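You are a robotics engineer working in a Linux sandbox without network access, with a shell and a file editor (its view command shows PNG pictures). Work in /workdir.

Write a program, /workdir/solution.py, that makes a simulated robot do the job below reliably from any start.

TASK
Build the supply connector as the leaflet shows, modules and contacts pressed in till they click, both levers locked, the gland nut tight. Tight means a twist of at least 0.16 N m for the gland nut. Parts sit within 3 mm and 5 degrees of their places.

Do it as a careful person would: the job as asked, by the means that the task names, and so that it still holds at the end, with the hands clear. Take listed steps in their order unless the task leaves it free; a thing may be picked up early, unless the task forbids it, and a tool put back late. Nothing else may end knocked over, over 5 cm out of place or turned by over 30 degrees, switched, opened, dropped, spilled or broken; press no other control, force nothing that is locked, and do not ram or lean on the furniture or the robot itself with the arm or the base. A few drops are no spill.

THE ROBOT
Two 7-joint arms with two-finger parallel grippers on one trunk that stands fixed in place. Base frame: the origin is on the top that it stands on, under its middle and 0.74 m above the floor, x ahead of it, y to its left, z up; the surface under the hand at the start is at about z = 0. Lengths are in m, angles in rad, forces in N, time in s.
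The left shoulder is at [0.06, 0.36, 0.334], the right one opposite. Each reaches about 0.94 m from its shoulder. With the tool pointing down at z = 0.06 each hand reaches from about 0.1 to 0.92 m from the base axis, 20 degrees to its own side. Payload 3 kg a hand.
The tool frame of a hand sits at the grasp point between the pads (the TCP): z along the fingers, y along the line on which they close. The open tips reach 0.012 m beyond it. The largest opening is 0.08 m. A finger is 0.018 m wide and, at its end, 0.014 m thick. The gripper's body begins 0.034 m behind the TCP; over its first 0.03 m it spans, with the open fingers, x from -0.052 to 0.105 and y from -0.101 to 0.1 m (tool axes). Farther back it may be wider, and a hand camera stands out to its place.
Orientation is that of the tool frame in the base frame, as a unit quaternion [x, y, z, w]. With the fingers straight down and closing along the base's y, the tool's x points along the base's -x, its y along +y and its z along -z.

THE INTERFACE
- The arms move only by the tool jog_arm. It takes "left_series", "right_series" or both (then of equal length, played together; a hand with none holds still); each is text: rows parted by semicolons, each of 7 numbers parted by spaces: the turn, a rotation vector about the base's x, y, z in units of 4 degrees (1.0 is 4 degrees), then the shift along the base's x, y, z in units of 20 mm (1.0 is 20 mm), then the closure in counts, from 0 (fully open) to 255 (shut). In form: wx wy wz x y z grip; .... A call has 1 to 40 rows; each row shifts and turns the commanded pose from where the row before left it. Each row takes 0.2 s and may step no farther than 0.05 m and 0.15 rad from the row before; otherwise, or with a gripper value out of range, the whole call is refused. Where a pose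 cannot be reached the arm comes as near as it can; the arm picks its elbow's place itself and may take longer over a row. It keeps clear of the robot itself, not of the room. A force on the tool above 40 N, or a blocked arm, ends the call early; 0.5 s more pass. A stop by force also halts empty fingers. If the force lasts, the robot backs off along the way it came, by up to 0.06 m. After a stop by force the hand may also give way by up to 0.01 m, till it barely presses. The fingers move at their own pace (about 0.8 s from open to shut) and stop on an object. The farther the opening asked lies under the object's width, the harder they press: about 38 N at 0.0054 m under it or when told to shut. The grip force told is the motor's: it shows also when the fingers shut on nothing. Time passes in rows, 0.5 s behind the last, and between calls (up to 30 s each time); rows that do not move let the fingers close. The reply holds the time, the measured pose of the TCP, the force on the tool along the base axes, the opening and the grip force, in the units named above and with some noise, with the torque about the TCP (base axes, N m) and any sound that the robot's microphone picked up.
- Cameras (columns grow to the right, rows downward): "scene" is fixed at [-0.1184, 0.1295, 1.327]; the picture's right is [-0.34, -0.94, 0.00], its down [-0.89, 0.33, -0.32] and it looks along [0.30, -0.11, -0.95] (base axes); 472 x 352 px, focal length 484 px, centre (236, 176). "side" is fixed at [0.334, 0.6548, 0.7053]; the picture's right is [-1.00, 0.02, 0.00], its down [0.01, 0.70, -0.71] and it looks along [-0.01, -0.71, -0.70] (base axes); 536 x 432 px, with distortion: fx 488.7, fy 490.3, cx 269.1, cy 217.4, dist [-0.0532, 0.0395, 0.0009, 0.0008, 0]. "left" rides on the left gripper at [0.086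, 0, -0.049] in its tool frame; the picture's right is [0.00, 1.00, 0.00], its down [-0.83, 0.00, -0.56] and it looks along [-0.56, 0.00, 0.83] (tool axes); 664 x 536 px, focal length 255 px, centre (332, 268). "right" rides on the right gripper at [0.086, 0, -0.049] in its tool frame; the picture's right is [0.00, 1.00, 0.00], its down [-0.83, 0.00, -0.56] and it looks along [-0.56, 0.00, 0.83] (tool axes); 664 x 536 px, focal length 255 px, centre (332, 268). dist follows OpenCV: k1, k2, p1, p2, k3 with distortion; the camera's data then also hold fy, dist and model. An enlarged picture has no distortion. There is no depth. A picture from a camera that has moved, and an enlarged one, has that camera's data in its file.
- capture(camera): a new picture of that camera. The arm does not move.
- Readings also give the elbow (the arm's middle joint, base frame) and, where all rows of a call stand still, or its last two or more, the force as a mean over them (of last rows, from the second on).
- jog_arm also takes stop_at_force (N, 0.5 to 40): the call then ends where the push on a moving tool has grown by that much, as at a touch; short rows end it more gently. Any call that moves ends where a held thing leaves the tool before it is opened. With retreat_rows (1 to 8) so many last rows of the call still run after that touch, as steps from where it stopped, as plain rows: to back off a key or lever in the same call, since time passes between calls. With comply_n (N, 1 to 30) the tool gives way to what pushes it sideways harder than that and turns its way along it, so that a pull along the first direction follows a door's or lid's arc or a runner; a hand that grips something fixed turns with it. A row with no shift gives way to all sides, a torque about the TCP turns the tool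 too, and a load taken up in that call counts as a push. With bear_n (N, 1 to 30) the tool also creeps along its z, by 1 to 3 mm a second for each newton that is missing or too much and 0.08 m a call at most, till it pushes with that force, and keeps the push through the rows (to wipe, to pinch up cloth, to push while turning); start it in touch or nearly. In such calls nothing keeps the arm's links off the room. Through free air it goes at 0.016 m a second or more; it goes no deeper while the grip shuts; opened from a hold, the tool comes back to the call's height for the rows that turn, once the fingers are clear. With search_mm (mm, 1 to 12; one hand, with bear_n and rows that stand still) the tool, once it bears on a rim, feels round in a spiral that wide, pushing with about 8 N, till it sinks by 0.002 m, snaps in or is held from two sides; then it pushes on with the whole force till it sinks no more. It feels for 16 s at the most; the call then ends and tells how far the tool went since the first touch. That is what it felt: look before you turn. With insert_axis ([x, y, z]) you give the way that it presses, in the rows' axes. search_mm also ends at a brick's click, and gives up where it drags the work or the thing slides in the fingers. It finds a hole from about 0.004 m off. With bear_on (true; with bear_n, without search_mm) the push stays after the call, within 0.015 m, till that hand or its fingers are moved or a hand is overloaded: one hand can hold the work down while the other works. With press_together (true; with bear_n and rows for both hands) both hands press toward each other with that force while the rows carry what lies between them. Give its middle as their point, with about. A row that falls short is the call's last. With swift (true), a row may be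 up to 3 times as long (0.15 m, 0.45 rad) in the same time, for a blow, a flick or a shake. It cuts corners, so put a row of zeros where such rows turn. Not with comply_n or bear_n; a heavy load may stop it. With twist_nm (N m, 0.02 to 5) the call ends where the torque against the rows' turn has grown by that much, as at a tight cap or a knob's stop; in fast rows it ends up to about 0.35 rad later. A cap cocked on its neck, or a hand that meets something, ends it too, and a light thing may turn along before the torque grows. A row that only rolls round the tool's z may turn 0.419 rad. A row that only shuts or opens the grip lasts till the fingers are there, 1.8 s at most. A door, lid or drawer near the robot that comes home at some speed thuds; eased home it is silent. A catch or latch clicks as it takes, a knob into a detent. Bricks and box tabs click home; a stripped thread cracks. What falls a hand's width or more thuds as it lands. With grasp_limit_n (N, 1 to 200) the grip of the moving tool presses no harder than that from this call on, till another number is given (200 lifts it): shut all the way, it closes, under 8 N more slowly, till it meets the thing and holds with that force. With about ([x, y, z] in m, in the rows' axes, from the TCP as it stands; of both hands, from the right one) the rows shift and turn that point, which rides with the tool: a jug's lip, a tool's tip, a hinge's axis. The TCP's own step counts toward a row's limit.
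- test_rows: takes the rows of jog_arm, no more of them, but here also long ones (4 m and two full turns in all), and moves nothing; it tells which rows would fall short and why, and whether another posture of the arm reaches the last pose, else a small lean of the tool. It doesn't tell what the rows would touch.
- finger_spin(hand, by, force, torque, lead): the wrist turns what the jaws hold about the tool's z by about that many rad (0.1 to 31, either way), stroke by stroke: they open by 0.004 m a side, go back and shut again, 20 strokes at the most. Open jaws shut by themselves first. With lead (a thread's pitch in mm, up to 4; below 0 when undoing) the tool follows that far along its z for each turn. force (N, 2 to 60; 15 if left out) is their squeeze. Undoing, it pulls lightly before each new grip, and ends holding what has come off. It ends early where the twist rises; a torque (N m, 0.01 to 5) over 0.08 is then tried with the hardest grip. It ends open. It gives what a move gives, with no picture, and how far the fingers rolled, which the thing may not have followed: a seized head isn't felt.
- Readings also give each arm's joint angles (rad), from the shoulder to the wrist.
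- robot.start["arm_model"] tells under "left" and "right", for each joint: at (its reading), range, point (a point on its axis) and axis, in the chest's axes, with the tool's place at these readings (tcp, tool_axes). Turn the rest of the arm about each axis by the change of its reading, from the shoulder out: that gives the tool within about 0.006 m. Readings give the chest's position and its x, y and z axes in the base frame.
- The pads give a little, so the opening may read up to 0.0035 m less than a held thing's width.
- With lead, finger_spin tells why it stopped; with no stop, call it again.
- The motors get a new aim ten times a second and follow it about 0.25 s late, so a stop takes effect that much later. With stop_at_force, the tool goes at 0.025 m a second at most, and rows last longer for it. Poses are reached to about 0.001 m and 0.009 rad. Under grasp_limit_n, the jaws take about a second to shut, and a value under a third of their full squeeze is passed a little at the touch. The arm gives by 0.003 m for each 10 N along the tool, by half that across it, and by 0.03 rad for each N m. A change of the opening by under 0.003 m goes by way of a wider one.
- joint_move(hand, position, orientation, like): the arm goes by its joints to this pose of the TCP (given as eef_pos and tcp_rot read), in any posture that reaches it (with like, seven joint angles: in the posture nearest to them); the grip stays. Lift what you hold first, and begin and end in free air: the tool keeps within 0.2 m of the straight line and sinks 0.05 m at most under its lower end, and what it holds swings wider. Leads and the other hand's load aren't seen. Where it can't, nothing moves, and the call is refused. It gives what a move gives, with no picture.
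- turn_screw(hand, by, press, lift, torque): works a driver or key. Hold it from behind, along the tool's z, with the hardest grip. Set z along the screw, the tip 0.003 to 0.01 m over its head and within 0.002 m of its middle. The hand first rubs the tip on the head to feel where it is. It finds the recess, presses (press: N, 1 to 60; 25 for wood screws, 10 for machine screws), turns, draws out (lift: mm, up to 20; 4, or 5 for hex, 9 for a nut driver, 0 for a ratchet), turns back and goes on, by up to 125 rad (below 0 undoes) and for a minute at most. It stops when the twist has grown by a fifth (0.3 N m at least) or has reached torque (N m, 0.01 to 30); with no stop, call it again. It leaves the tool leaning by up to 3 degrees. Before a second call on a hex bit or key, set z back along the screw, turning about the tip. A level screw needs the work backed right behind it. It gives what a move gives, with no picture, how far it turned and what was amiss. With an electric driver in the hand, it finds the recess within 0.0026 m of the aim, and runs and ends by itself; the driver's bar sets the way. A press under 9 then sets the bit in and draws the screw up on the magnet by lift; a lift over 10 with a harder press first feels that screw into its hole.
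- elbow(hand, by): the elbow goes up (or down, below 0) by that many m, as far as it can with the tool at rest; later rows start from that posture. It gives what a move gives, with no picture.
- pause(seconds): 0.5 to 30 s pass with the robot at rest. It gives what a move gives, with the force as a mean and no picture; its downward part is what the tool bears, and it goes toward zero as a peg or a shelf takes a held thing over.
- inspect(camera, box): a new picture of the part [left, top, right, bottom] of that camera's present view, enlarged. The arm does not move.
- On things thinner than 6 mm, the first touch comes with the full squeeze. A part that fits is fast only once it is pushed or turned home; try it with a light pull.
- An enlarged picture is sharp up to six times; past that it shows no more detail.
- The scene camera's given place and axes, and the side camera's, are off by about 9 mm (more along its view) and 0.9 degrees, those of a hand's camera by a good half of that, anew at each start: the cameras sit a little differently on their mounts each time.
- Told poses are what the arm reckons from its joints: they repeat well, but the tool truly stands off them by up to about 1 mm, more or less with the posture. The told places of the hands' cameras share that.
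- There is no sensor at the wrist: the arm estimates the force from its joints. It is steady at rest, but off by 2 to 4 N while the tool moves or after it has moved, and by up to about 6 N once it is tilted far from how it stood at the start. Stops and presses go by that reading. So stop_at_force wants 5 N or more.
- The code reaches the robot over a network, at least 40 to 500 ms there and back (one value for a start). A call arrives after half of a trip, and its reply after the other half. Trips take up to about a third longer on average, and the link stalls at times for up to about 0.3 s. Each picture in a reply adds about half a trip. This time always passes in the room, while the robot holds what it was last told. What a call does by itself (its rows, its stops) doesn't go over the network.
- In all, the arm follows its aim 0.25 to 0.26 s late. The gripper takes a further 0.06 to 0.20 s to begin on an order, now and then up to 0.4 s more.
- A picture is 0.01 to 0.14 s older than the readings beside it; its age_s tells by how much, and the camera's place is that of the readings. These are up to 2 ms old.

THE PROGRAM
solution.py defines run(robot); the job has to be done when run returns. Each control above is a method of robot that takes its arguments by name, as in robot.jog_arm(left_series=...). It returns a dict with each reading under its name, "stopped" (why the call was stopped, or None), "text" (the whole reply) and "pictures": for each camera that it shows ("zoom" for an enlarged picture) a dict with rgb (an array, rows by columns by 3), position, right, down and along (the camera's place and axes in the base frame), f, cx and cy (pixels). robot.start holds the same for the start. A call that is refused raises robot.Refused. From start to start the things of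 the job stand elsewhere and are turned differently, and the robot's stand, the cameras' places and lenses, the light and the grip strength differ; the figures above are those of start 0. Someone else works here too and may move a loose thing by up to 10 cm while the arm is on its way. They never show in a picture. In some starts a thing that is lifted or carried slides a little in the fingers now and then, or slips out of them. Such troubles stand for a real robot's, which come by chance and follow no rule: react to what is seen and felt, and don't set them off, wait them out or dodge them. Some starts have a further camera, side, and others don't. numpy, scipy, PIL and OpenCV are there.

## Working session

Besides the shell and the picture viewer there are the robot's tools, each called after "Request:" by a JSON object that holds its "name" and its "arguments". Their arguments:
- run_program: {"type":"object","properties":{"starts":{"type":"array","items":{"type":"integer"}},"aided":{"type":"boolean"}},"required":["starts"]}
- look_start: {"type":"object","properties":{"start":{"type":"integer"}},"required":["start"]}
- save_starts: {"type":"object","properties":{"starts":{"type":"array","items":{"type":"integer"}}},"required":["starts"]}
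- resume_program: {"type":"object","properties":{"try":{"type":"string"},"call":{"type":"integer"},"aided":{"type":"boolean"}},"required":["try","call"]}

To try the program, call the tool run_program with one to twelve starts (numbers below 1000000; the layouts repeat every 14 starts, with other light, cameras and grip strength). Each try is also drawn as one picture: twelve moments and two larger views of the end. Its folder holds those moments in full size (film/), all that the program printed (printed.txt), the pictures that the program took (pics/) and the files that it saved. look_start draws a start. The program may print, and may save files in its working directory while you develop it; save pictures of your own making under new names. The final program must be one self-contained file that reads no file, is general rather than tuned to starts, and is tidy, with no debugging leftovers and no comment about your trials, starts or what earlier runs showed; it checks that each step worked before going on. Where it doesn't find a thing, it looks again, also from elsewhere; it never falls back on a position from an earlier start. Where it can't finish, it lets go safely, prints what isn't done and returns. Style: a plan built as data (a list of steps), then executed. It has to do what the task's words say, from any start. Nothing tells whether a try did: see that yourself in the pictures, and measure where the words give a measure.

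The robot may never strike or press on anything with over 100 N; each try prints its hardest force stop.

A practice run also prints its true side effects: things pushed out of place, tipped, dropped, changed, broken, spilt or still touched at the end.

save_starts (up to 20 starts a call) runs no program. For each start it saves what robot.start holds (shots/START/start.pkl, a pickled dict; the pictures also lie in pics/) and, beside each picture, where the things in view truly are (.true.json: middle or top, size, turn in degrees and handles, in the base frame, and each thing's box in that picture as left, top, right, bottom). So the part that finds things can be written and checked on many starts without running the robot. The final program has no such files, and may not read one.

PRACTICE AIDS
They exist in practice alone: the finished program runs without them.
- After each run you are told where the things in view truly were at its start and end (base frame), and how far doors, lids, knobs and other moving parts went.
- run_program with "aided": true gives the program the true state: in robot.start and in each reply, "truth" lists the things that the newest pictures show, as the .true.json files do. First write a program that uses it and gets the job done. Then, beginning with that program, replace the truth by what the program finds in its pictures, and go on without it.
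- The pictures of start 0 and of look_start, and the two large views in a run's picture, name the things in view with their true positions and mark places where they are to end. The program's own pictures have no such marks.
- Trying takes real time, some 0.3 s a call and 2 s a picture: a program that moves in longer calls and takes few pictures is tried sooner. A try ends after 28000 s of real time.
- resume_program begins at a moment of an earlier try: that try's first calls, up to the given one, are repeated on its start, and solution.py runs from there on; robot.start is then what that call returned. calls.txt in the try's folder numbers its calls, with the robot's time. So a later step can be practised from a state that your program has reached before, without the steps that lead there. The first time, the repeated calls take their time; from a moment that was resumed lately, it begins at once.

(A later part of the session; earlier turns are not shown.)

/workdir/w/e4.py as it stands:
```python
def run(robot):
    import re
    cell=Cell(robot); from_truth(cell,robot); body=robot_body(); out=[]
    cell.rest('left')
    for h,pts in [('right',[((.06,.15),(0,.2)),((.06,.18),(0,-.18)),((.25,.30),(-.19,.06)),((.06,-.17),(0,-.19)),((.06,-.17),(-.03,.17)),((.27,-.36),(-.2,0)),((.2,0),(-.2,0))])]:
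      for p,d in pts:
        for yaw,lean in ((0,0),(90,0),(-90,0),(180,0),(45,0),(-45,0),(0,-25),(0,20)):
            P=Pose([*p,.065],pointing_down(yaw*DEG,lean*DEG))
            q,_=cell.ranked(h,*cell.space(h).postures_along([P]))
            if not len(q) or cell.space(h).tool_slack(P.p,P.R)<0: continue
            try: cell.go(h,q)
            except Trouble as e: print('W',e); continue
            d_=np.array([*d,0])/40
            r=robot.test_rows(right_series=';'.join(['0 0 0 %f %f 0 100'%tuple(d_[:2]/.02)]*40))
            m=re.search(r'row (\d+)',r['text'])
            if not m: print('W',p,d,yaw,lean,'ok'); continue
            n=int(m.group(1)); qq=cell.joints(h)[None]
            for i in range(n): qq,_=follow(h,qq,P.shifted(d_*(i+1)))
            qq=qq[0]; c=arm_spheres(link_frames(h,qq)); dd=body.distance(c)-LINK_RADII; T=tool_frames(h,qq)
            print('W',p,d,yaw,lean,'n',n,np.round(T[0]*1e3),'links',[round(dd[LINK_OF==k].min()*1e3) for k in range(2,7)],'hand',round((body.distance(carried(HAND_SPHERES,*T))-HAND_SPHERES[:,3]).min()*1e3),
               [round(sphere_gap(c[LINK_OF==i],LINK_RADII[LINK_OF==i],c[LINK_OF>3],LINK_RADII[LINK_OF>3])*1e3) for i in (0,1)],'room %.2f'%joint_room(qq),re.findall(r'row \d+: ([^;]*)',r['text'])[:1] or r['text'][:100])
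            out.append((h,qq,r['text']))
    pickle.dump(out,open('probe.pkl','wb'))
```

Request:
{"name": "resume_program", "arguments": {"try": "048_start93", "call": 316}}

```text
start 93: the program ran to its end; ended at 675 s after 79 calls; force stops 0; side effects: none; picture: runs/049_start93/film.png
truly, at the start (base frame, m): module frame middle [0.396, 0.035, 0.009], turned 80.0 degrees; red gasket middle [0.25, -0.309, 0.013], turned -94.0 degrees; connector hood middle [0.356, -0.267, 0.04], turned 93.0 degrees; blue gland plug middle [0.449, -0.421, 0.012], turned 75.0 degrees; beige signal module middle [0.279, 0.123, 0.018], turned -151.0 degrees; blue air module middle [0.13, -0.029, 0.018], turned -6.0 degrees; black power module middle [0.042, 0.188, 0.018], turned -102.0 degrees; green data module middle [0.397, 0.216, 0.018], turned -20.0 degrees; orange motor module middle [0.086, -0.048, 0.018], turned 125.0 degrees; white coax module middle [0.375, 0.275, 0.018], turned -175.0 degrees; power contact middle [0.148, -0.18, 0.017], turned -6.0 degrees; gland nut middle [0.451, -0.316, 0.013], turned -169.0 degrees; connector leaflet middle [0.56, 0.039, 0.133], turned -95.0 degrees; left locking lever middle [0.255, 0.073, 0.027], turned to 48.0 degrees (shut 0.0, open 48.0); module tray middle [0.265, 0.265, 0.006], turned -90.0 degrees; contact rack middle [0.37, -0.115, 0.009], turned -90.0 degrees
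truly, at the end (base frame, m): module frame middle [0.254, -0.025, 0.049], turned -90.0 degrees; red gasket middle [0.25, -0.309, 0.013], turned -94.0 degrees; connector hood middle [0.356, -0.267, 0.04], turned 93.0 degrees; blue gland plug middle [0.449, -0.421, 0.012], turned 75.0 degrees; beige signal module middle [0.254, 0.022, 0.061], turned -90.0 degrees; blue air module middle [0.254, 0.002, 0.061], turned 90.0 degrees; black power module middle [0.254, -0.019, 0.061], turned 90.0 degrees; green data module middle [0.254, -0.04, 0.061], turned -89.0 degrees; orange motor module middle [0.254, -0.06, 0.061], turned 90.0 degrees; white coax module middle [0.254, -0.081, 0.061], turned -90.0 degrees; power contact middle [0.262, -0.019, 0.08], turned 21.0 degrees; gland nut middle [0.451, -0.316, 0.013], turned -169.0 degrees
truly, parts that move: left locking lever turns from 0 (shut) to 48 (open) degrees: 48 at the start, 48 to 48 on the way, 48 at the end; right locking lever turns from 0 (shut) to 48 (open) degrees: 48 at the start, 48 to 48 on the way, 48 at the end
Trouble with the second contact in the black module: the second contact is not where it was
The connector is built.
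```

Request:
{"name": "resume_program", "arguments": {"try": "048_start88", "call": 369}}

```text
start 88: the program ran to its end; ended at 1405 s after 821 calls; force stops 0; side effects: none; picture: runs/050_start88/film.png
truly, at the start (base frame, m): module frame middle [0.369, -0.101, 0.009], turned -91.0 degrees; red gasket middle [0.172, -0.479, 0.013], turned -68.0 degrees; connector hood middle [0.334, -0.439, 0.04], turned -90.0 degrees; blue gland plug middle [0.458, -0.492, 0.012], turned -54.0 degrees; beige signal module middle [0.434, -0.099, 0.018], turned 38.0 degrees; blue air module middle [0.125, 0.072, 0.018], turned -143.0 degrees; black power module middle [0.246, 0.065, 0.022], turned -122.0 degrees; green data module middle [0.141, 0.277, 0.018], turned -26.0 degrees; orange motor module middle [0.061, -0.087, 0.018], turned -17.0 degrees; white coax module middle [0.374, 0.039, 0.018], turned 42.0 degrees; power contact middle [0.424, -0.285, 0.017], turned -178.0 degrees; power contact middle [0.142, -0.195, 0.017], turned 102.0 degrees; gland nut middle [0.342, -0.605, 0.013], turned 174.0 degrees; connector leaflet middle [0.599, -0.138, 0.133], turned -97.0 degrees; contact rack middle [0.37, -0.265, 0.009], turned -90.0 degrees
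truly, at the end (base frame, m): module frame middle [0.256, -0.176, 0.049], turned -90.0 degrees; red gasket middle [0.312, -0.587, 0.017], turned -2.0 degrees; connector hood middle [0.346, -0.439, 0.04], turned -85.0 degrees; blue gland plug middle [0.458, -0.492, 0.012], turned -54.0 degrees; beige signal module middle [0.256, -0.129, 0.061], turned 90.0 degrees; blue air module middle [0.256, -0.15, 0.061], turned -90.0 degrees; black power module middle [0.256, -0.17, 0.061], turned 90.0 degrees; green data module middle [0.256, -0.191, 0.061], turned -91.0 degrees; orange motor module middle [0.256, -0.211, 0.061], turned 90.0 degrees; white coax module middle [0.256, -0.232, 0.061], turned -89.0 degrees; power contact middle [0.249, -0.17, 0.08], turned -163.0 degrees; power contact middle [0.263, -0.17, 0.08], turned 42.0 degrees; gland nut middle [0.342, -0.605, 0.013], turned 174.0 degrees
truly, parts that move: left locking lever turns from 0 (shut) to 48 (open) degrees: 48 at the start, 48 to 48 on the way, 48 at the end; right locking lever turns from 0 (shut) to 48 (open) degrees: 48 at the start, 48 to 48 on the way, 48 at the end
Trouble with the gasket on the housing: the gasket does not sit in the fingers as it should
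While clearing the right hand: the gasket slipped out of the fingers
Trouble with the gasket on the housing: the gasket is nowhere to be seen
Trouble with the gasket on the housing: the gasket is nowhere to be seen
Trouble with the gasket on the housing: the gasket is nowhere to be seen
Trouble with the gasket on the housing: the gasket is nowhere to be seen
Trouble with the gasket on the housing: the gasket is nowhere to be seen
Trouble with the gasket on the housing: the gasket is nowhere to be seen
Not done: the gasket on the housing; the hood on the housing
```

```bash
cd /workdir && grep "^pick\|^held\|^loose\|^in \|^push\|^host\|^gripped\|^Trou\|^=====\|^search" runs/049_start93/calls.log | grep -v None | cut -c1-140 | sed 's/np.float64//; s/Nudge.*//'; echo; head -42 runs/050_start88/calls.log | grep -v "joint_move left\|STATE\|^$" | cut -c1-200 | sed 's/right_series/rs/' | tail -30
```

```text
===== the second contact in the black module 0 step 13 cpu 0 rss 100
pick second contact ('right', '[  0.   -10.47  30.47] yaw -90.00 tilt 135.00', 79, (10.2), 
loose second contact [ 147.28 -318.84    5.39] yaw -88.90 tilt 90.00 moved [-0.2  0.2  0.3] 0.58 53
gripped 9.3 [-0.1748 -0.2484 -0.2649]
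held second contact moved [-8.1 -0.8 -6.9] [ 0.4  0.1 -0.4] 0.44 46
pick second contact ('right', '[ 0.   10.25 30.68] yaw 90.00 tilt 140.00', 27, (9.6), 
pick second contact ('right', '[ 0.   10.25 34.68] yaw 90.00 tilt 140.00', 27, (9.6), 
pick second contact ('right', '[ 0.   10.68 30.25] yaw 90.00 tilt 130.00', 27, (10.0), 
pick second contact ('right', '[  0.   -10.47  30.47] yaw -90.00 tilt 135.00', 27, (10.0), 
held second contact moved [-0.1  0.   0.1] [-0.1  0.   0.1] 0.33 46
pick second contact ('right', '[ 0.   10.25 30.68] yaw 90.00 tilt 140.00', 27, (9.6), 
loose second contact [ 324.05 -471.04    4.44] yaw 94.77 tilt 90.00 moved [ 1.6 -1.3 -1.1] 0.18 54
Trouble with the second contact in the black module: the second contact is not where it was
===== the second contact in the black module 1 step 13 cpu 36 rss 119
pick second contact ('right', '[ 0.   10.25 30.68] yaw 90.00 tilt 140.00', 27, (9.6), 
loose second contact [ 304.18 -468.82    7.37] yaw 93.63 tilt 90.00 moved [-0.5  0.5  2.1] 0.61 55
gripped 9.6 [-0.4015  0.2816  0.0787]
held second contact moved [-2.1  0.4  1.1] [-0.1  0.   0.1] 0.48 43
held second contact moved [ 0.1  0.2 -0.1] [ 0.1 -0.  -0.1] 0.47 43
host black module [255.05 -18.32  42.95] yaw 0.01 tilt 0.00 moved [ 0.1  1.1 -0. ] 0.65 74
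held second contact moved [-0.2  0.1  0.1] [-0. -0.  0.] 0.50 47
host black module [254.75 -18.72  43.1 ] yaw -0.16 tilt 0.00 moved [-0.2  0.7  0.1] 0.55 66
in [ 0.2 -0.2  3.4] [ 1.7  2.8 -3. ] lift -0.0
push 25 [ 0.2  0.2 -1.6] [4.2 2.4 3.5] 1

377 t=542.8 joint_move right {} p [ 224.9 -611.1   49.3] F [0.0, 0.3, 1.5] open 73.5 g 0.0 q [-0.499, 0.323, -0.576, 2.604, -2.536, -0.154, -0.307] drift 0.10 
378 t=544.0 joint_move right {} p [ 182.7 -502.9   73.1] F [-0.8, -0.6, 1.0] open 73.5 g 0.1 q [-0.443, 0.337, -0.63, 2.697, -2.632, -0.483, -0.377] drift 0.05 
379 t=544.0 inspect right {'box': [147, 84, 503, 371]} p [ 182.7 -502.9   73.1] F [-0.8, -0.6, 1.0] open 73.5 g 0.1  
     view 125
loose gasket [ 172.69 -478.84   10.65] yaw -157.81 tilt 0.00 moved [-0.2  0.8  0.6] 0.72 258
380 t=545.7 jog_arm right {'rs': 5} p [ 180.7 -498.    58.1] F [0.9, 1.3, 1.6] open 73.5 g 0.0  
381 t=548.3 jog_arm right {'rs': 10, 'stop_at_force': 8} p [ 176.5 -488.5   21.2] F [-1.2, 0.9, 0.7] open 73.5 g 0.0  
382 t=551.5 jog_arm right {'rs': 1, 'grasp_limit_n': 2} p [ 176.5 -488.5   21.2] F [-1.5, 1.5, 1.1] open 43.6 g 1.1  
383 t=553.1 pause right {'seconds': 1.0} p [ 176.5 -488.5   21.2] F [-1.6, 1.7, 1.3] open 32.7 g 5.8  
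384 t=554.6 pause right {'seconds': 1.0} p [ 176.5 -488.5   21.2] F [-1.5, 1.5, 1.3] open 29.1 g 12.6  
385 t=556.2 pause right {'seconds': 1.0} p [ 176.5 -488.5   21.2] F [-1.2, 1.5, 1.4] open 33.4 g 5.3  
386 t=557.8 pause right {'seconds': 1.0} p [ 176.5 -488.5   21.2] F [-1.2, 1.7, 1.3] open 33.5 g 5.0  
gripped 33.5 [-0.3073  0.4391  0.6736]
387 t=559.3 jog_arm right {'rs': 5} p [ 176.6 -488.5   76.6] F [-2.0, 2.5, 0.3] open 33.5 g 4.9  
388 t=559.3 inspect right {'box': [84, 75, 546, 448]} p [ 176.6 -488.5   76.6] F [-2.0, 2.5, 0.3] open 33.5 g 4.9  
     view 126
held gasket moved [ 2.9  0.1 15.3] [ 0.6 25.   0.1] 0.40 84
Trouble with the gasket on the housing: the gasket does not sit in the fingers as it should
389 t=561.5 jog_arm right {'rs': 5} p [ 176.8 -488.1  119.4] F [-0.8, -0.9, 0.7] open 34.0 g 4.7  right hand out of reach, approached as far as the arm can: row 4 (row 4: joint 5, 6 at its e
390 t=562.8 pause right {'seconds': 0.8} p [ 176.8 -488.1  119.2] F [-0.8, -0.7, 0.4] open 33.9 g 5.0  
pick gasket ('right', '[  0. -20.  14.] yaw 90.00 tilt 180.00', 73, np.float64(12.7), Nudge(skew=0.0, offset=0.0, leeway=0.0))
pick gasket ('right', '[  0. -20.  14.] yaw 90.00 tilt 180.00', 73, np.float64(13.6), Nudge(skew=0.0, offset=0.0, leeway=0.0))
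pick gasket ('left', '[  0. -20.  14.] yaw 90.00 tilt 180.00', 73, np.float64(10.1), Nudge(skew=0.0, offset=0.0, leeway=0.0))
pick gasket ('left', '[  0. -20.  14.] yaw 90.00 tilt 180.00', 73, np.float64(9.9), Nudge(skew=0.0, offset=0.0, leeway=0.0))
EXC 391 joint_move it found no way there; nothing moved
EXC from [-0.211, 0.147, -0.794, 2.744, -2.862, -0.572, -0.086] to [0.033, 0.008, -0.481, 2.387, -2.155, -0.179, -0.017]  feet links ['335@0', '379@0', '228@0', '169@0'] hand 79@0 stand links ['316@29
391 t=571.6 joint_move right {} p [ 361.7 -516.   141.9] F [-0.2, 0.3, 1.8] open 23.6 g 0.0 q [-0.091, 0.093, -0.634, 2.555, -2.525, -0.387, -0.033] drift 0.02 stopped (right hand): the held thing lef
392 t=572.9 pause right {'seconds': 0.8} p [ 361.9 -515.9  141.6] F [-0.3, 0.6, 0.9] open 0.0 g 0.0  
While clearing the right hand: the gasket slipped out of the fingers
393 t=574.5 jog_arm right {'rs': 5} p [ 362.3 -516.3  190.2] F [0.0, -0.1, 0.8] open 0.0 g 0.0  
```

```bash
cd /workdir && ls && wc -l src/*.py && cat src/i_skills.py
```

```text
pics
runs
shots
solution.py
src
start0
w
   161 src/a_head.py
   143 src/b_kin.py
   185 src/c_parts.py
   215 src/d_sight.py
   139 src/e_paths.py
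   291 src/f_cell.py
   225 src/g_find.py
   326 src/g_survey.py
   235 src/h_grasps.py
   489 src/i_skills.py
   107 src/z_plan.py
  2516 total


# ---------------------------------------------------------------- handling

@dataclass
class Fitting:
    """How a kind of part goes in. Heights count from its seat, in mm."""
    clear: float        # where it is free of everything
    mouth: float        # where it first meets its guide
    guided: float       # where it may be let go at the latest
    force: float        # how hard it is pressed home, in N
    pads: tuple         # for each press with the fingertips, the places (mm) where they may bear
    clicks: bool = False
    straddle: float = 0.0   # how far the fingers are open for that
    probes: tuple = (0,)    # where it is tried, along the camera's line of sight, before the hand feels round


FITTINGS = {
    "frame": Fitting(40, 9, 3, 8, ([(0, 41, 16.4)], [(0, -41, 16.4)])),
    "module": Fitting(52, 15, 7, 22, ([(0, 0, 36), (0, 3, 36), (0, -3, 36)],), True),
    "contact": Fitting(45, 16, 7, 25, ([(0, 0, 34), (3, 0, 34), (-3, 0, 34)],), True,
                       probes=(0, 2.2, -2.2, 4.4, -4.4, 0)),
    "gasket": Fitting(80, 13, 7, 8, tuple([(0, side * y, 6) for y in (45, 35, 25)] for side in (1, -1)), straddle=0.049),
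    "hood": Fitting(75, 7, 0, 10, ([(0, 45, 66)], [(0, -45, 66)])),
    "plug": Fitting(40, 14, 5, 8, ([(0, 0, 24)],)),
    "nut": Fitting(45, 8, 2, 5, ([(0, 0, 26)],)),
}
DOWN = [0.0, 0.0, -1.0]
SOFT_GRIP, FULL_GRIP = 2, 200      # N


def box_round(thing, margin, pose=None):
    """Corners of a box that holds a thing with a margin."""
    points = (pose or thing.pose)(thing.shape.skin)
    return (points[:, None] + margin * np.r_[np.eye(3), -np.eye(3)]).reshape(-1, 3)


def convincing(cell, thing, fit):
    """Whether enough of a thing's edges show; a contact mirrors its surroundings and shows fewer."""
    return fit.share > (0.3 if thing.kind == "contact" else 0.4) - 0.03 * min(cell.tries, 4) and fit.amount > 8


def look_in_hand(cell, hand):
    """Measures how the held part sits in the fingers."""
    thing, held = cell.loads[hand]
    if thing.gives:
        thing.squash = min((cell.opening(hand) + 1.2 * MM) / thing.width, 1)
    view = cell.look(hand, box_round(thing, 12 * MM, cell.tool(hand) * held))
    tool, others = cell.tool(hand), cell.solids()

    def fitted(shift, angle, pitch):
        start = (tool * held).turned(tool.R[:, 1] * angle * DEG, tool(Z * PAD_MIDDLE)).shifted(shift * MM)
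        ways = freedom(tool.R.T * np.array([[5], [1], [5]]) * MM, [tool.R[:, 1] * pitch * DEG])
        fit = fit_shape([view], thing.shape, start, ways, others, guesses=2)
        ways = freedom(np.eye(3) * 0.7 * MM, tool.R.T * np.array([[0.7], [min(pitch, 0.7)], [0.7]]) * DEG)
        return fit_shape([view], thing.shape, fit.pose, ways, others, guesses=0)

    # A contact's pitch is hard to tell from its distance, so it is taken to be as it was unless that clearly fits worse.
    pitch, lengthwise = (0.2, (tool * held).R[:, 2]) if thing.kind == "contact" else (7, tool.R[:, 0])
    fit = fitted(0 * Z, 0, pitch)
    shift, angle = fit.pose.gap(tool * held)
    for slides in ([(lengthwise * along, 0, pitch) for along in (-8, 8)],
                   [(-Z * drop, swing, 7) for drop in (0, 9) for swing in (-26, -13, 0, 13, 26)]):
        if fit.share < (0.35 if shift < 2 * MM and angle < 4 * DEG else 0.5):
            slid = max((fitted(*slide) for slide in slides), key=Fit.evidence)
            fit = slid if slid.evidence() > 1.5 * fit.evidence() + 5 else fit
    now = tool.inv() * fit.pose
    if thing.gives and not shows_both_ends(held):
        now = now * Pose(-Y * (held.inv() * now).p[1])
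    DEBUG("held", thing.name, "moved", ((now(thing.shape.middle) - held(thing.shape.middle)) * 1e3).round(1), (turn_of(now.R @ held.R.T) / DEG).round(1), "%.2f %d" % (fit.share, fit.amount))
    if not convincing(cell, thing, fit):
        raise Trouble(f"the {thing.name} does not sit in the fingers as it should")
    cell.loads[hand] = thing, now


def look_at_host(cell, hand, host):
    """Where a fitted thing stands as a camera sees it from where it is."""
    view = cell.look(hand, box_round(host, 3 * MM))
    return host_in(cell, hand, view, host)


def host_in(cell, hand, view, host):
    """Where a fitted thing stands in a view, going also by the parts that have clicked into it."""
    guests = [thing for thing in cell.things.values() if thing.latched_in == host.name]
    poses = [host.pose.inv() * guest.pose for guest in guests]
    shape = Shape(sum((guest.shape.solids.placed(pose) for guest, pose in zip(guests, poses)), host.shape.solids),
                  np.concatenate([host.shape.edges, *(pose(guest.shape.edges) for guest, pose in zip(guests, poses))]),
                  host.shape.barrels)
    others = cell.solids([host, *guests])
    if cell.loads[hand]:
        others += cell.loads[hand][0].shape.solids.placed(cell.tool(hand) * cell.loads[hand][1])
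    ways = freedom([X * 3 * MM, Y * 3.5 * MM, Z * 0.7 * MM], [Z * DEG])
    fit = fit_shape([view], shape, host.pose, ways, others, guesses=3)
    DEBUG("host", host.name, show(fit.pose), "moved", ((fit.pose.p - host.pose.p) * 1e3).round(1), "%.2f %d" % (fit.share, fit.amount))
    return fit.pose if fit.share > 0.3 and fit.amount > 25 else host.pose


def rise(cell, hand, height=HOVER):
    """Straight up from where the hand is, as far as the arm reaches."""
    cell.jog(hand, [cell.aims[hand].shifted(Z * height)], 0.07, rest=1)


def let_go(cell, hand):
    thing, held = cell.loads[hand]
    thing.pose, thing.squash, cell.loads[hand] = cell.tool(hand) * held, 1.0, None
    cell.aims[hand] = cell.tool(hand)
    cell.set_fingers(hand, max(cell.opening(hand), thing.width) + LETTING_GO, grasp_limit_n=FULL_GRIP)
    rise(cell, hand)


def take(cell, thing, pick, lift=HOVER):
    """Looks at a part from above it, grips it and lifts it."""
    hand, thing.pose, thing.width = pick.hand, pick.pose, pick.grasp.width
    cell.take_turn(hand)
    cell.set_fingers(hand, pick.opening, grasp_limit_n=FULL_GRIP)
    cell.go(hand, pick.postures)
    view = cell.look(hand, box_round(thing, 14 * MM))
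    ways = freedom(np.diag([6, 6, 1.5]) * MM, [Z * min(10 * DEG, 6 * MM / thing.shape.radius)])
    fit = fit_shape([view], thing.shape, thing.pose, ways, cell.solids([thing]), guesses=3)
    DEBUG("loose", thing.name, show(fit.pose), "moved", ((fit.pose.p - thing.pose.p) * 1e3).round(1), "%.2f %d" % (fit.share, fit.amount))
    if convincing(cell, thing, fit):
        thing.pose = fit.pose if thing.shape.symmetry or fit.pose.R[2, 2] < 0.99 else Pose(fit.pose.p, thing.pose.R)
    elif not thing.jammed:
        cell.lose(thing, "is not where it was")
    if np.linalg.norm(thing.middle - pick.pose(thing.shape.middle)) > 5 * MM:
        raise Trouble(f"the {thing.name} has shifted")
    grip = pick.nudge.tool(thing.pose * pick.grasp.tool)
    cell.settle(hand, backed(grip, 0.7 * HOVER), within=0.6 * MM)
    if cell.jog(hand, [grip], 0.025, rest=2, stop_at_force=8) and cell.tool(hand).gap(grip)[0] > 2.5 * MM:
        rise(cell, hand)
        cell.lose(thing, "was in the way of the fingers")
    width = cell.grip(hand, SOFT_GRIP if thing.gives else FULL_GRIP)
    DEBUG("gripped", round(width * 1e3, 1), (cell.tool(hand).p - grip.p) * 1e3)
    if not (0.3 * thing.width if thing.gives else max(thing.width - 4.5 * MM, 1.2 * MM)) < width < thing.width + 2.5 * MM:
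        cell.set_fingers(hand, pick.opening, grasp_limit_n=FULL_GRIP)
        rise(cell, hand)
        cell.lose(thing, "was not between the fingers")
    cell.loads[hand], thing.jammed = (thing, cell.tool(hand).inv() * grip * pick.grasp.tool.inv()), False
    cell.grasps_used.append(pick.grasp.cost)
    rise(cell, hand, lift)
    look_in_hand(cell, hand)


def deliver(cell, hand, goals):
    """Brings the held part above the handiest of some goals; tells which."""
    number, q = plan_delivery(cell, hand, goals)
    if number is None:
        raise Trouble(f"the {cell.loads[hand][0].name} cannot be brought there as it is held")
    if goals.approach:
        cell.go(hand, q)
    return number


def stepping_stones(cell, hand):
    """Goals on open bench for the held part; if some are found from which it can go to its seat, the best of them."""
    thing = cell.loads[hand][0]
    goals, found = free_spots(cell, thing), []
    left = replace(goals, surcharges=goals.surcharges.copy())
    for _ in range(12 * bool(thing.seat)):
        number, _ = plan_delivery(cell, hand, left)
        if number is None or len(found) == 4:
            break
        goal = goals.poses[number]
        thing.pose = goal.shifted(-Z * thing.shape.solids.placed(goal).lowest())
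        onward = plan_pick(cell, thing, seat_goals(thing, thing.seat))
        if onward:
            found.append((onward.cost + 0.5 * goals.surcharges[number], number))
        shifts, angles = np.transpose([pose.gap(goal) for pose in goals.poses])
        left.surcharges += (shifts < 0.06) * np.where(angles < 0.6, 1000, 0.5)
    return Goals([goals.poses[min(found)[1]]], np.zeros(1), goals.approach) if found else goals


def put_down(cell, hand):
    """Sets the held part down on open bench."""
    thing = cell.loads[hand][0]
    goals = stepping_stones(cell, hand)
    goal = goals.poses[deliver(cell, hand, goals)]
    try:
        look_in_hand(cell, hand)
    except Lost:
        raise
    except Trouble:
        print(f"Putting the {thing.name} down by feel.")
    home = goal * cell.loads[hand][1].inv()
    cell.jog(hand, [home.shifted(Z * 0.02)], 0.06)
    cell.jog(hand, [home.shifted(-Z * MM)], 0.012, stop_at_force=6)
    let_go(cell, hand)
    thing.pose = goal.shifted(-Z * thing.shape.solids.placed(goal).lowest())


def regrip(cell, thing):
    """Moves a part that cannot go straight to its seat onto open bench, turning it upright as far as may be."""
    goals = free_spots(cell, thing)
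    for nudge in NUDGES:
        pick = plan_pick(cell, thing, goals, nudge)
        if pick:
            take(cell, thing, pick)
            return put_down(cell, pick.hand)
    cell.lose(thing, "cannot be gripped where it seems to lie")


# ----------------------------------------------------------------- fitting

def encircles(thing, seat):
    """Whether a part is the gasket and lies round the modules, where it must not be swung about."""
    offset = seat.inv() * thing.pose
    return thing.kind == "gasket" and np.hypot(*offset.p[:2]) < 0.02 and offset.p[2] < 0.05 and abs(offset.R[1, 1]) > 0.95


def seat_goals(thing, seat):
    fitting, there = FITTINGS[thing.kind], encircles(thing, seat)
    lifts = np.unique(np.linspace(0, fitting.guided, 4)) * MM
    poses = [twin.shifted(Z * lift) for twin in ([seat] if there else twins(thing, seat)) for lift in lifts]
    return Goals(poses, np.resize(lifts, len(poses)) / (4 * MM), 0.0 if there else fitting.clear * MM)


def line_up(cell, hand, host, seat, height):
    """Brings the held part to a height above its seat, by sight; returns the tool's pose for the seat itself."""
    for round_ in range(4):
        look_in_hand(cell, hand)
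        home = look_at_host(cell, hand, host) * seat * cell.loads[hand][1].inv()
        miss = np.linalg.norm((home.p - cell.tool(hand).p)[:2])
        cell.settle(hand, home.shifted(Z * (height + 8 * MM * (round_ == 0))), 0.06)
        if round_ and miss < 1.5 * MM:
            break
    return home


def insert(cell, hand, host, seat, lift):
    """Lowers the held part into its guide, down to a lift above its seat, and presses it home if that is none.

    Returns by how much the hand felt it too high; a soft part tells nothing.
    """
    thing = cell.loads[hand][0]
    fitting = FITTINGS[thing.kind]
    for _ in range(2):
        if thing.kind == "gasket":
            line_up(cell, hand, host, seat, 0.04)
        home = line_up(cell, hand, host, seat, (fitting.mouth + 4) * MM)

        def height():
            return cell.tool(hand).p[2] - home.p[2]

        depth = lift + 1.5 * MM if thing.kind == "gasket" else lift or -2 * MM
        inside = max(lift + 2.5 * MM, 0.5 * fitting.mouth * MM)
        for number, aside in enumerate(fitting.probes):
            aim = home.shifted(np.cross(home.R[:, 1], Z) * aside * MM)
            if number:
                rise(cell, hand, (fitting.mouth + 4) * MM - height())
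                cell.settle(hand, aim.shifted(Z * (fitting.mouth + 4) * MM))
            cell.jog(hand, [aim.shifted(Z * depth)], 0.01, rest=2, stop_at_force=10 if fitting.force > 5 else 6)
            DEBUG("in", ((cell.tool(hand).p - home.p) * 1e3).round(1), cell.force(hand), "lift", lift * 1e3)
            if height() < inside:
                break
        else:
            cell.jog(hand, [], rest=4, bear_n=min(fitting.force, 12), search_mm=4, insert_axis=DOWN)
            DEBUG("search", ((cell.tool(hand).p - home.p) * 1e3).round(1), cell.force(hand), cell.now["text"][-300:])
        if height() < inside:
            break
        rise(cell, hand, (fitting.mouth + 14) * MM - height())
    else:
        raise Trouble(f"the {thing.name} does not go in")
    if not lift and thing.kind not in ("gasket", "nut"):
        push_home(cell, hand, home, fitting)
    return np.inf if thing.kind == "gasket" else height()


def push_home(cell, hand, home, fitting):
    """Pushes straight down with the force for a fitting, and once more harder if that has to click and doesn't."""
    for force in (fitting.force, fitting.force + 7):
        cell.jog(hand, [cell.aims[hand].shifted(Z * (home.p[2] - cell.aims[hand].p[2] - force * 0.5 * MM))], 0.009,
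                 rest=2, stop_at_force=force)
        DEBUG("push", force, ((cell.tool(hand).p - home.p) * 1e3).round(1), cell.force(hand), cell.clicks)
        if cell.clicks or not fitting.clicks:
            return


def excess_height(cell, hand, thing, host, seat):
    """Looks by how much a part stands above its seat."""
    view = cell.look(hand, box_round(thing, 16 * MM))
    home, others, fits = host_in(cell, hand, view, host) * seat, cell.solids([thing]), []
    for height in np.arange(0, FITTINGS[thing.kind].mouth + 1, 5) * MM:
        ways = freedom([X * 0.8 * MM, Y * 0.8 * MM, Z * 4 * MM], [Z * DEG])
        fits.append(fit_shape([view], thing.shape, home.shifted(Z * height), ways, others))
    fit = max(fits, key=lambda fit: fit.share - 8 * abs(fit.pose.p[2] - home.p[2]))
    DEBUG("seated", thing.name, show(fit.pose), ((fit.pose.p - home.p) * 1e3).round(1), "%.2f %d" % (fit.share, fit.amount), "clicks", cell.clicks)
    if fit.share < 0.25:
        cell.lose(thing, "is not in its seat")
    return fit.pose.p[2] - home.p[2]


def reach(cell, tools, costs, opening, without, approach=HOVER):
    """Brings the handier hand above the best of some tool poses; returns the hand and the pose's number."""
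    options = []
    for hand in HANDS:
        space = cell.space(hand, without, other_at_rest=True)
        slack = space.tool_slack(np.array([tool.p for tool in tools]), np.array([tool.R for tool in tools]), opening)
        costs_here = np.where(slack > 0, costs + MM / (np.abs(slack) + MM), np.inf)
        options.append((*handiest(cell, space, tools, costs_here, approach), hand))
    _, number, q, hand = min(options, key=lambda option: option[0])
    if number is None:
        raise Trouble("no hand can get there")
    cell.take_turn(hand)
    cell.set_fingers(hand, opening, grasp_limit_n=FULL_GRIP)
    cell.go(hand, q)
    return hand, number


def press(cell, thing, host, seat):
    """Presses a part home with the fingertips; returns the hand and by how much each press found it too high."""
    fitting, heights = FITTINGS[thing.kind], []
    for spots in fitting.pads:
        yaws = np.array([90, 270] if fitting.straddle else [90, 270, 0, 180]) * DEG
        tips = [seat * Pose(np.array(spot) * MM + Z * FINGER_TIP, pointing_down(yaw)) for spot in spots for yaw in yaws]
        costs = np.repeat(np.arange(len(spots)), len(yaws))
        hand, number = reach(cell, [host.pose * tip.shifted(Z * MM) for tip in tips], costs, fitting.straddle, [thing])
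        home = look_at_host(cell, hand, host) * tips[number]
        cell.settle(hand, home.shifted(Z * (fitting.mouth + 5) * MM))
        push_home(cell, hand, home, fitting)
        heights.append(cell.tool(hand).p[2] - home.p[2])
        DEBUG("pressed", np.round(heights[-1] * 1e3, 1), cell.force(hand), cell.clicks)
        rise(cell, hand)
    return hand, np.array(heights)


def in_guide(thing, seat):
    """Whether a part stands in the mouth of its seat."""
    for twin in twins(thing, thing.pose):
        offset = seat.inv() * twin
        if (np.hypot(*offset.p[:2]) < 3 * MM and offset.p[2] < (FITTINGS[thing.kind].mouth - 2) * MM
                and seat.gap(twin)[1] < 12 * DEG):
            return True
    return False


def put_in(cell, thing, host, seat):
    """Takes a loose part to its seat and lets it go there; returns the hand and by how much it felt too high."""
    thing.seat = host.pose * seat
    goals = seat_goals(thing, thing.seat)
    for _ in range(3):
        pick = plan_pick(cell, thing, goals)
        if pick or not goals.approach:
            break
        regrip(cell, thing)
    if not pick:
        raise Trouble(f"no grip takes the {thing.name} to its seat")
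    take(cell, thing, pick, HOVER if goals.approach else 0.02)
    goal = host.pose.inv() * goals.poses[deliver(cell, pick.hand, goals)]
    cell.clicks, lift = 0, round(goal.p[2] - seat.p[2], 4)
    felt = insert(cell, pick.hand, host, goal.shifted(-Z * lift), lift)
    let_go(cell, pick.hand)
    return pick.hand, felt


def is_home(cell, hand, thing, host, seat, felt):
    """Whether a part that felt too high by so much is home: by its click, or else by sight."""
    if FITTINGS[thing.kind].clicks:
        return felt < 3 * MM if cell.clicks else felt < 1.2 * MM and cell.tries > 1
    leeway = 0.25 * MM * cell.tries
    return felt < 2 * MM + leeway and excess_height(cell, hand, thing, host, seat) < 3 * MM + 2 * leeway


def fit_part(cell, name, host_name, seat):
    """Puts a part into its seat on a host, presses it home and checks that it is."""
    if name not in cell.things:
        search(cell, cell.last_seen)
    if name not in cell.things:
        raise Trouble(f"the {name} is nowhere to be seen")
    thing, host = cell.things[name], cell.things[host_name]
    fitting, hand, felt = FITTINGS[thing.kind], None, np.inf
    if thing.jammed or not in_guide(thing, host.pose * seat):
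        hand, felt = put_in(cell, thing, host, seat)
    thing.pose = host.pose * seat
    if not is_home(cell, hand, thing, host, seat, felt):
        hand, heights = press(cell, thing, host, seat)
        if heights.min() < -0.4 * MM * max(fitting.force, 8):
            cell.lose(thing, "is not in its seat")
        if heights.max() > 5 * MM:
            thing.pose, thing.jammed = thing.pose.shifted(Z * heights.mean()), True
            look_closely(cell, thing)
        if thing.jammed or not is_home(cell, hand, thing, host, seat, heights.max()):
            raise Trouble(f"the {name} does not go home")
    thing.fitted, thing.latched_in = True, host_name * fitting.clicks


# ------------------------------------------------------- levers and the nut

def lever_path(base, name, R, angles):
    """Tool poses that keep the pads on a lever's roller at some angles; a hand that isn't level stays further back."""
    depth = PAD_MIDDLE + 0.025 * abs(R[2, 1])
    return [Pose((base * lever_pose(name, angle)).p - R[:, 2] * depth, R) for angle in angles]


def reach_lever(cell, lever, start):
    """Brings an open hand before a lever that is raised by an angle; returns the hand and its axes.

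    Close to the foot of an arm the hand has to tip sideways.
    """
    outward, options = cell.housing.R @ rot(Z, LEVERS[lever.name]) @ Y, []
    for hand, lean, side, tip in product(HANDS, np.radians([25, 15, 35, 45, 55]), (1, -1), np.radians([0, 6, -6])):
        along, closing = -Z * np.cos(lean) - outward * np.sin(lean), side * np.cross(outward, Z)
        R = np.c_[np.cross(closing, along), closing, along] @ rot(X, tip)
        path = lever_path(cell.housing, lever.name, R, np.linspace(LEVER_TRAVEL, start, 5))
        path = [backed(path[0], 0.04), *path, backed(path[-1])]
        space = cell.space(hand, [lever], other_at_rest=True)
        slack = space.tool_slack(np.array([tool.p for tool in path]), R, WIDEST, 5 * MM * bool(tip)).min()
        q, cost = cell.ranked(hand, *space.postures_along(path), REST_POSTURE) if slack > 0 else ((), ())
        if len(q):
            cost = 0.5 * cost[0] + 3 * abs(lean - 25 * DEG) + 30 * abs(tip) + 3 * MM / (slack + MM)
            options.append((cost, len(options), hand, R, q))
    if not options:
        raise Trouble(f"no hand can get at the {lever.name}")
    _, _, hand, R, q = sorted(options)[cell.tries // 2 % len(options)]
    DEBUG("lever", hand, R[:, 2], R[:, 1], [round(option[0], 1) for option in sorted(options)])
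    cell.take_turn(hand)
    cell.set_fingers(hand, WIDEST, grasp_limit_n=FULL_GRIP)
    cell.go(hand, q)
    return hand, R


def grips_lever(cell, hand):
    return abs(cell.set_fingers(hand, 0) - LEVER_WIDTH) < 5 * MM


def lock_lever(cell, name):
    """Takes a lever by the ends of its roller, swings it up to its stop and feels that it stays there."""
    lever, start = cell.things[name], (0, 1, 0, 0.5)[cell.tries % 4] * LEVER_TRAVEL
    hand, R = reach_lever(cell, lever, start)
    base = look_at_host(cell, hand, cell.things["housing"])
    angles = np.arange(start, LEVER_TRAVEL + 9 * DEG, 4 * DEG)
    path, locked = lever_path(base, name, R, angles), False
    cell.settle(hand, backed(path[0], 0.035))
    cell.jog(hand, [path[0]], 0.025, rest=2, stop_at_force=8)
    if cell.tool(hand).gap(path[0])[0] < 4 * MM and grips_lever(cell, hand):
        unloaded = cell.force(hand)
        stopped = (cell.jog(hand, path[:-4], 0.025, stop_at_force=30)
                   or cell.jog(hand, path[-4:], 0.008, rest=2, stop_at_force=20))
        angle = angles[np.argmin([cell.tool(hand).gap(tool)[0] for tool in path])]
        at_stop = stopped or np.linalg.norm(cell.force(hand) - unloaded) > 10
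        DEBUG("swung", ((cell.tool(hand).p - path[-3].p) * 1e3).round(1), cell.force(hand), cell.opening(hand), angle / DEG, at_stop)
        lever.pose, cell.aims[hand] = cell.housing * lever_pose(name, min(angle, LEVER_TRAVEL)), cell.tool(hand)
        cell.set_fingers(hand, WIDEST)
        locked = at_stop and angle > LEVER_TRAVEL - 6 * DEG and grips_lever(cell, hand)
    cell.set_fingers(hand, WIDEST)
    cell.jog(hand, [backed(cell.tool(hand), 0.04)], 0.06, rest=2)
    if not locked:
        raise Trouble(f"the {name} is not locked")


def nut_in(cell, hand, nut, hood):
    """Looks how the nut sits on the hood's thread."""
    view = cell.look(hand, box_round(nut, 0.03))
    base = host_in(cell, hand, view, hood)
    start = base * hood.pose.inv() * nut.pose
    ways = freedom([X * MM, Y * MM, Z * 5 * MM], [Z * 12 * DEG])
    fit = max((fit_shape([view], nut.shape, start * Pose(R=rot(Z, yaw * DEG)), ways, cell.solids([nut]), guesses=2)
               for yaw in (0, 20, -20)), key=lambda fit: fit.share)
    DEBUG("nut", show(base.inv() * fit.pose), "%.2f" % fit.share)
    if fit.share < 0.3:
        cell.lose(nut, "is not on the thread")
    return fit.pose, (base.inv() * fit.pose).p[2]


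def tighten_nut(cell, seat, home, twist):
    """Screws the nut down from its seat on the thread to its home height, until it takes a twist."""
    if "nut" not in cell.things or not cell.things["nut"].fitted:
        fit_part(cell, "nut", "hood", seat)
    nut, hood = cell.things["nut"], cell.things["hood"]
    grip = Pose(Z * (11.5 * MM + PAD_MIDDLE), pointing_down(90 * DEG))
    tools = [twin * grip for twin in twins(nut, nut.pose)]
    hand, number = reach(cell, tools, np.zeros(len(tools)), 0.052, [nut])
    pose, _ = nut_in(cell, hand, nut, hood)
    tool = min((twin * grip for twin in twins(nut, pose)), key=lambda tool: tool.gap(tools[number])[1])
    cell.settle(hand, tool.shifted(Z * 0.03))
    if cell.jog(hand, [tool], 0.025, rest=2, stop_at_force=8) and cell.tool(hand).gap(tool)[0] > 3 * MM:
        raise Trouble("the fingers do not get round the nut")
    tight = 0
    for _ in range(5):
        reply = cell.ask("finger_spin", hand=hand, by=3.0 if tight else 20.0, force=15, torque=twist, lead=1.5)
        DEBUG("spun", ((cell.tool(hand).p - tool.p) * 1e3).round(1), cell.joints(hand)[6], reply["text"][-400:])
        tight = tight + 1 if "rose to the torque" in reply["text"] else 0
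        if tight == 2:
            break
    cell.aims[hand], cell.openings[hand] = cell.tool(hand), max(cell.opening(hand), 0.05)
    rise(cell, hand)
    _, height = nut_in(cell, hand, nut, hood)
    nut.pose = hood.pose * Pose(Z * np.clip(height, home, seat.p[2]))
    if tight < 2 or height > home + 2.2 * MM:
        raise Trouble("the nut is not tight")
```

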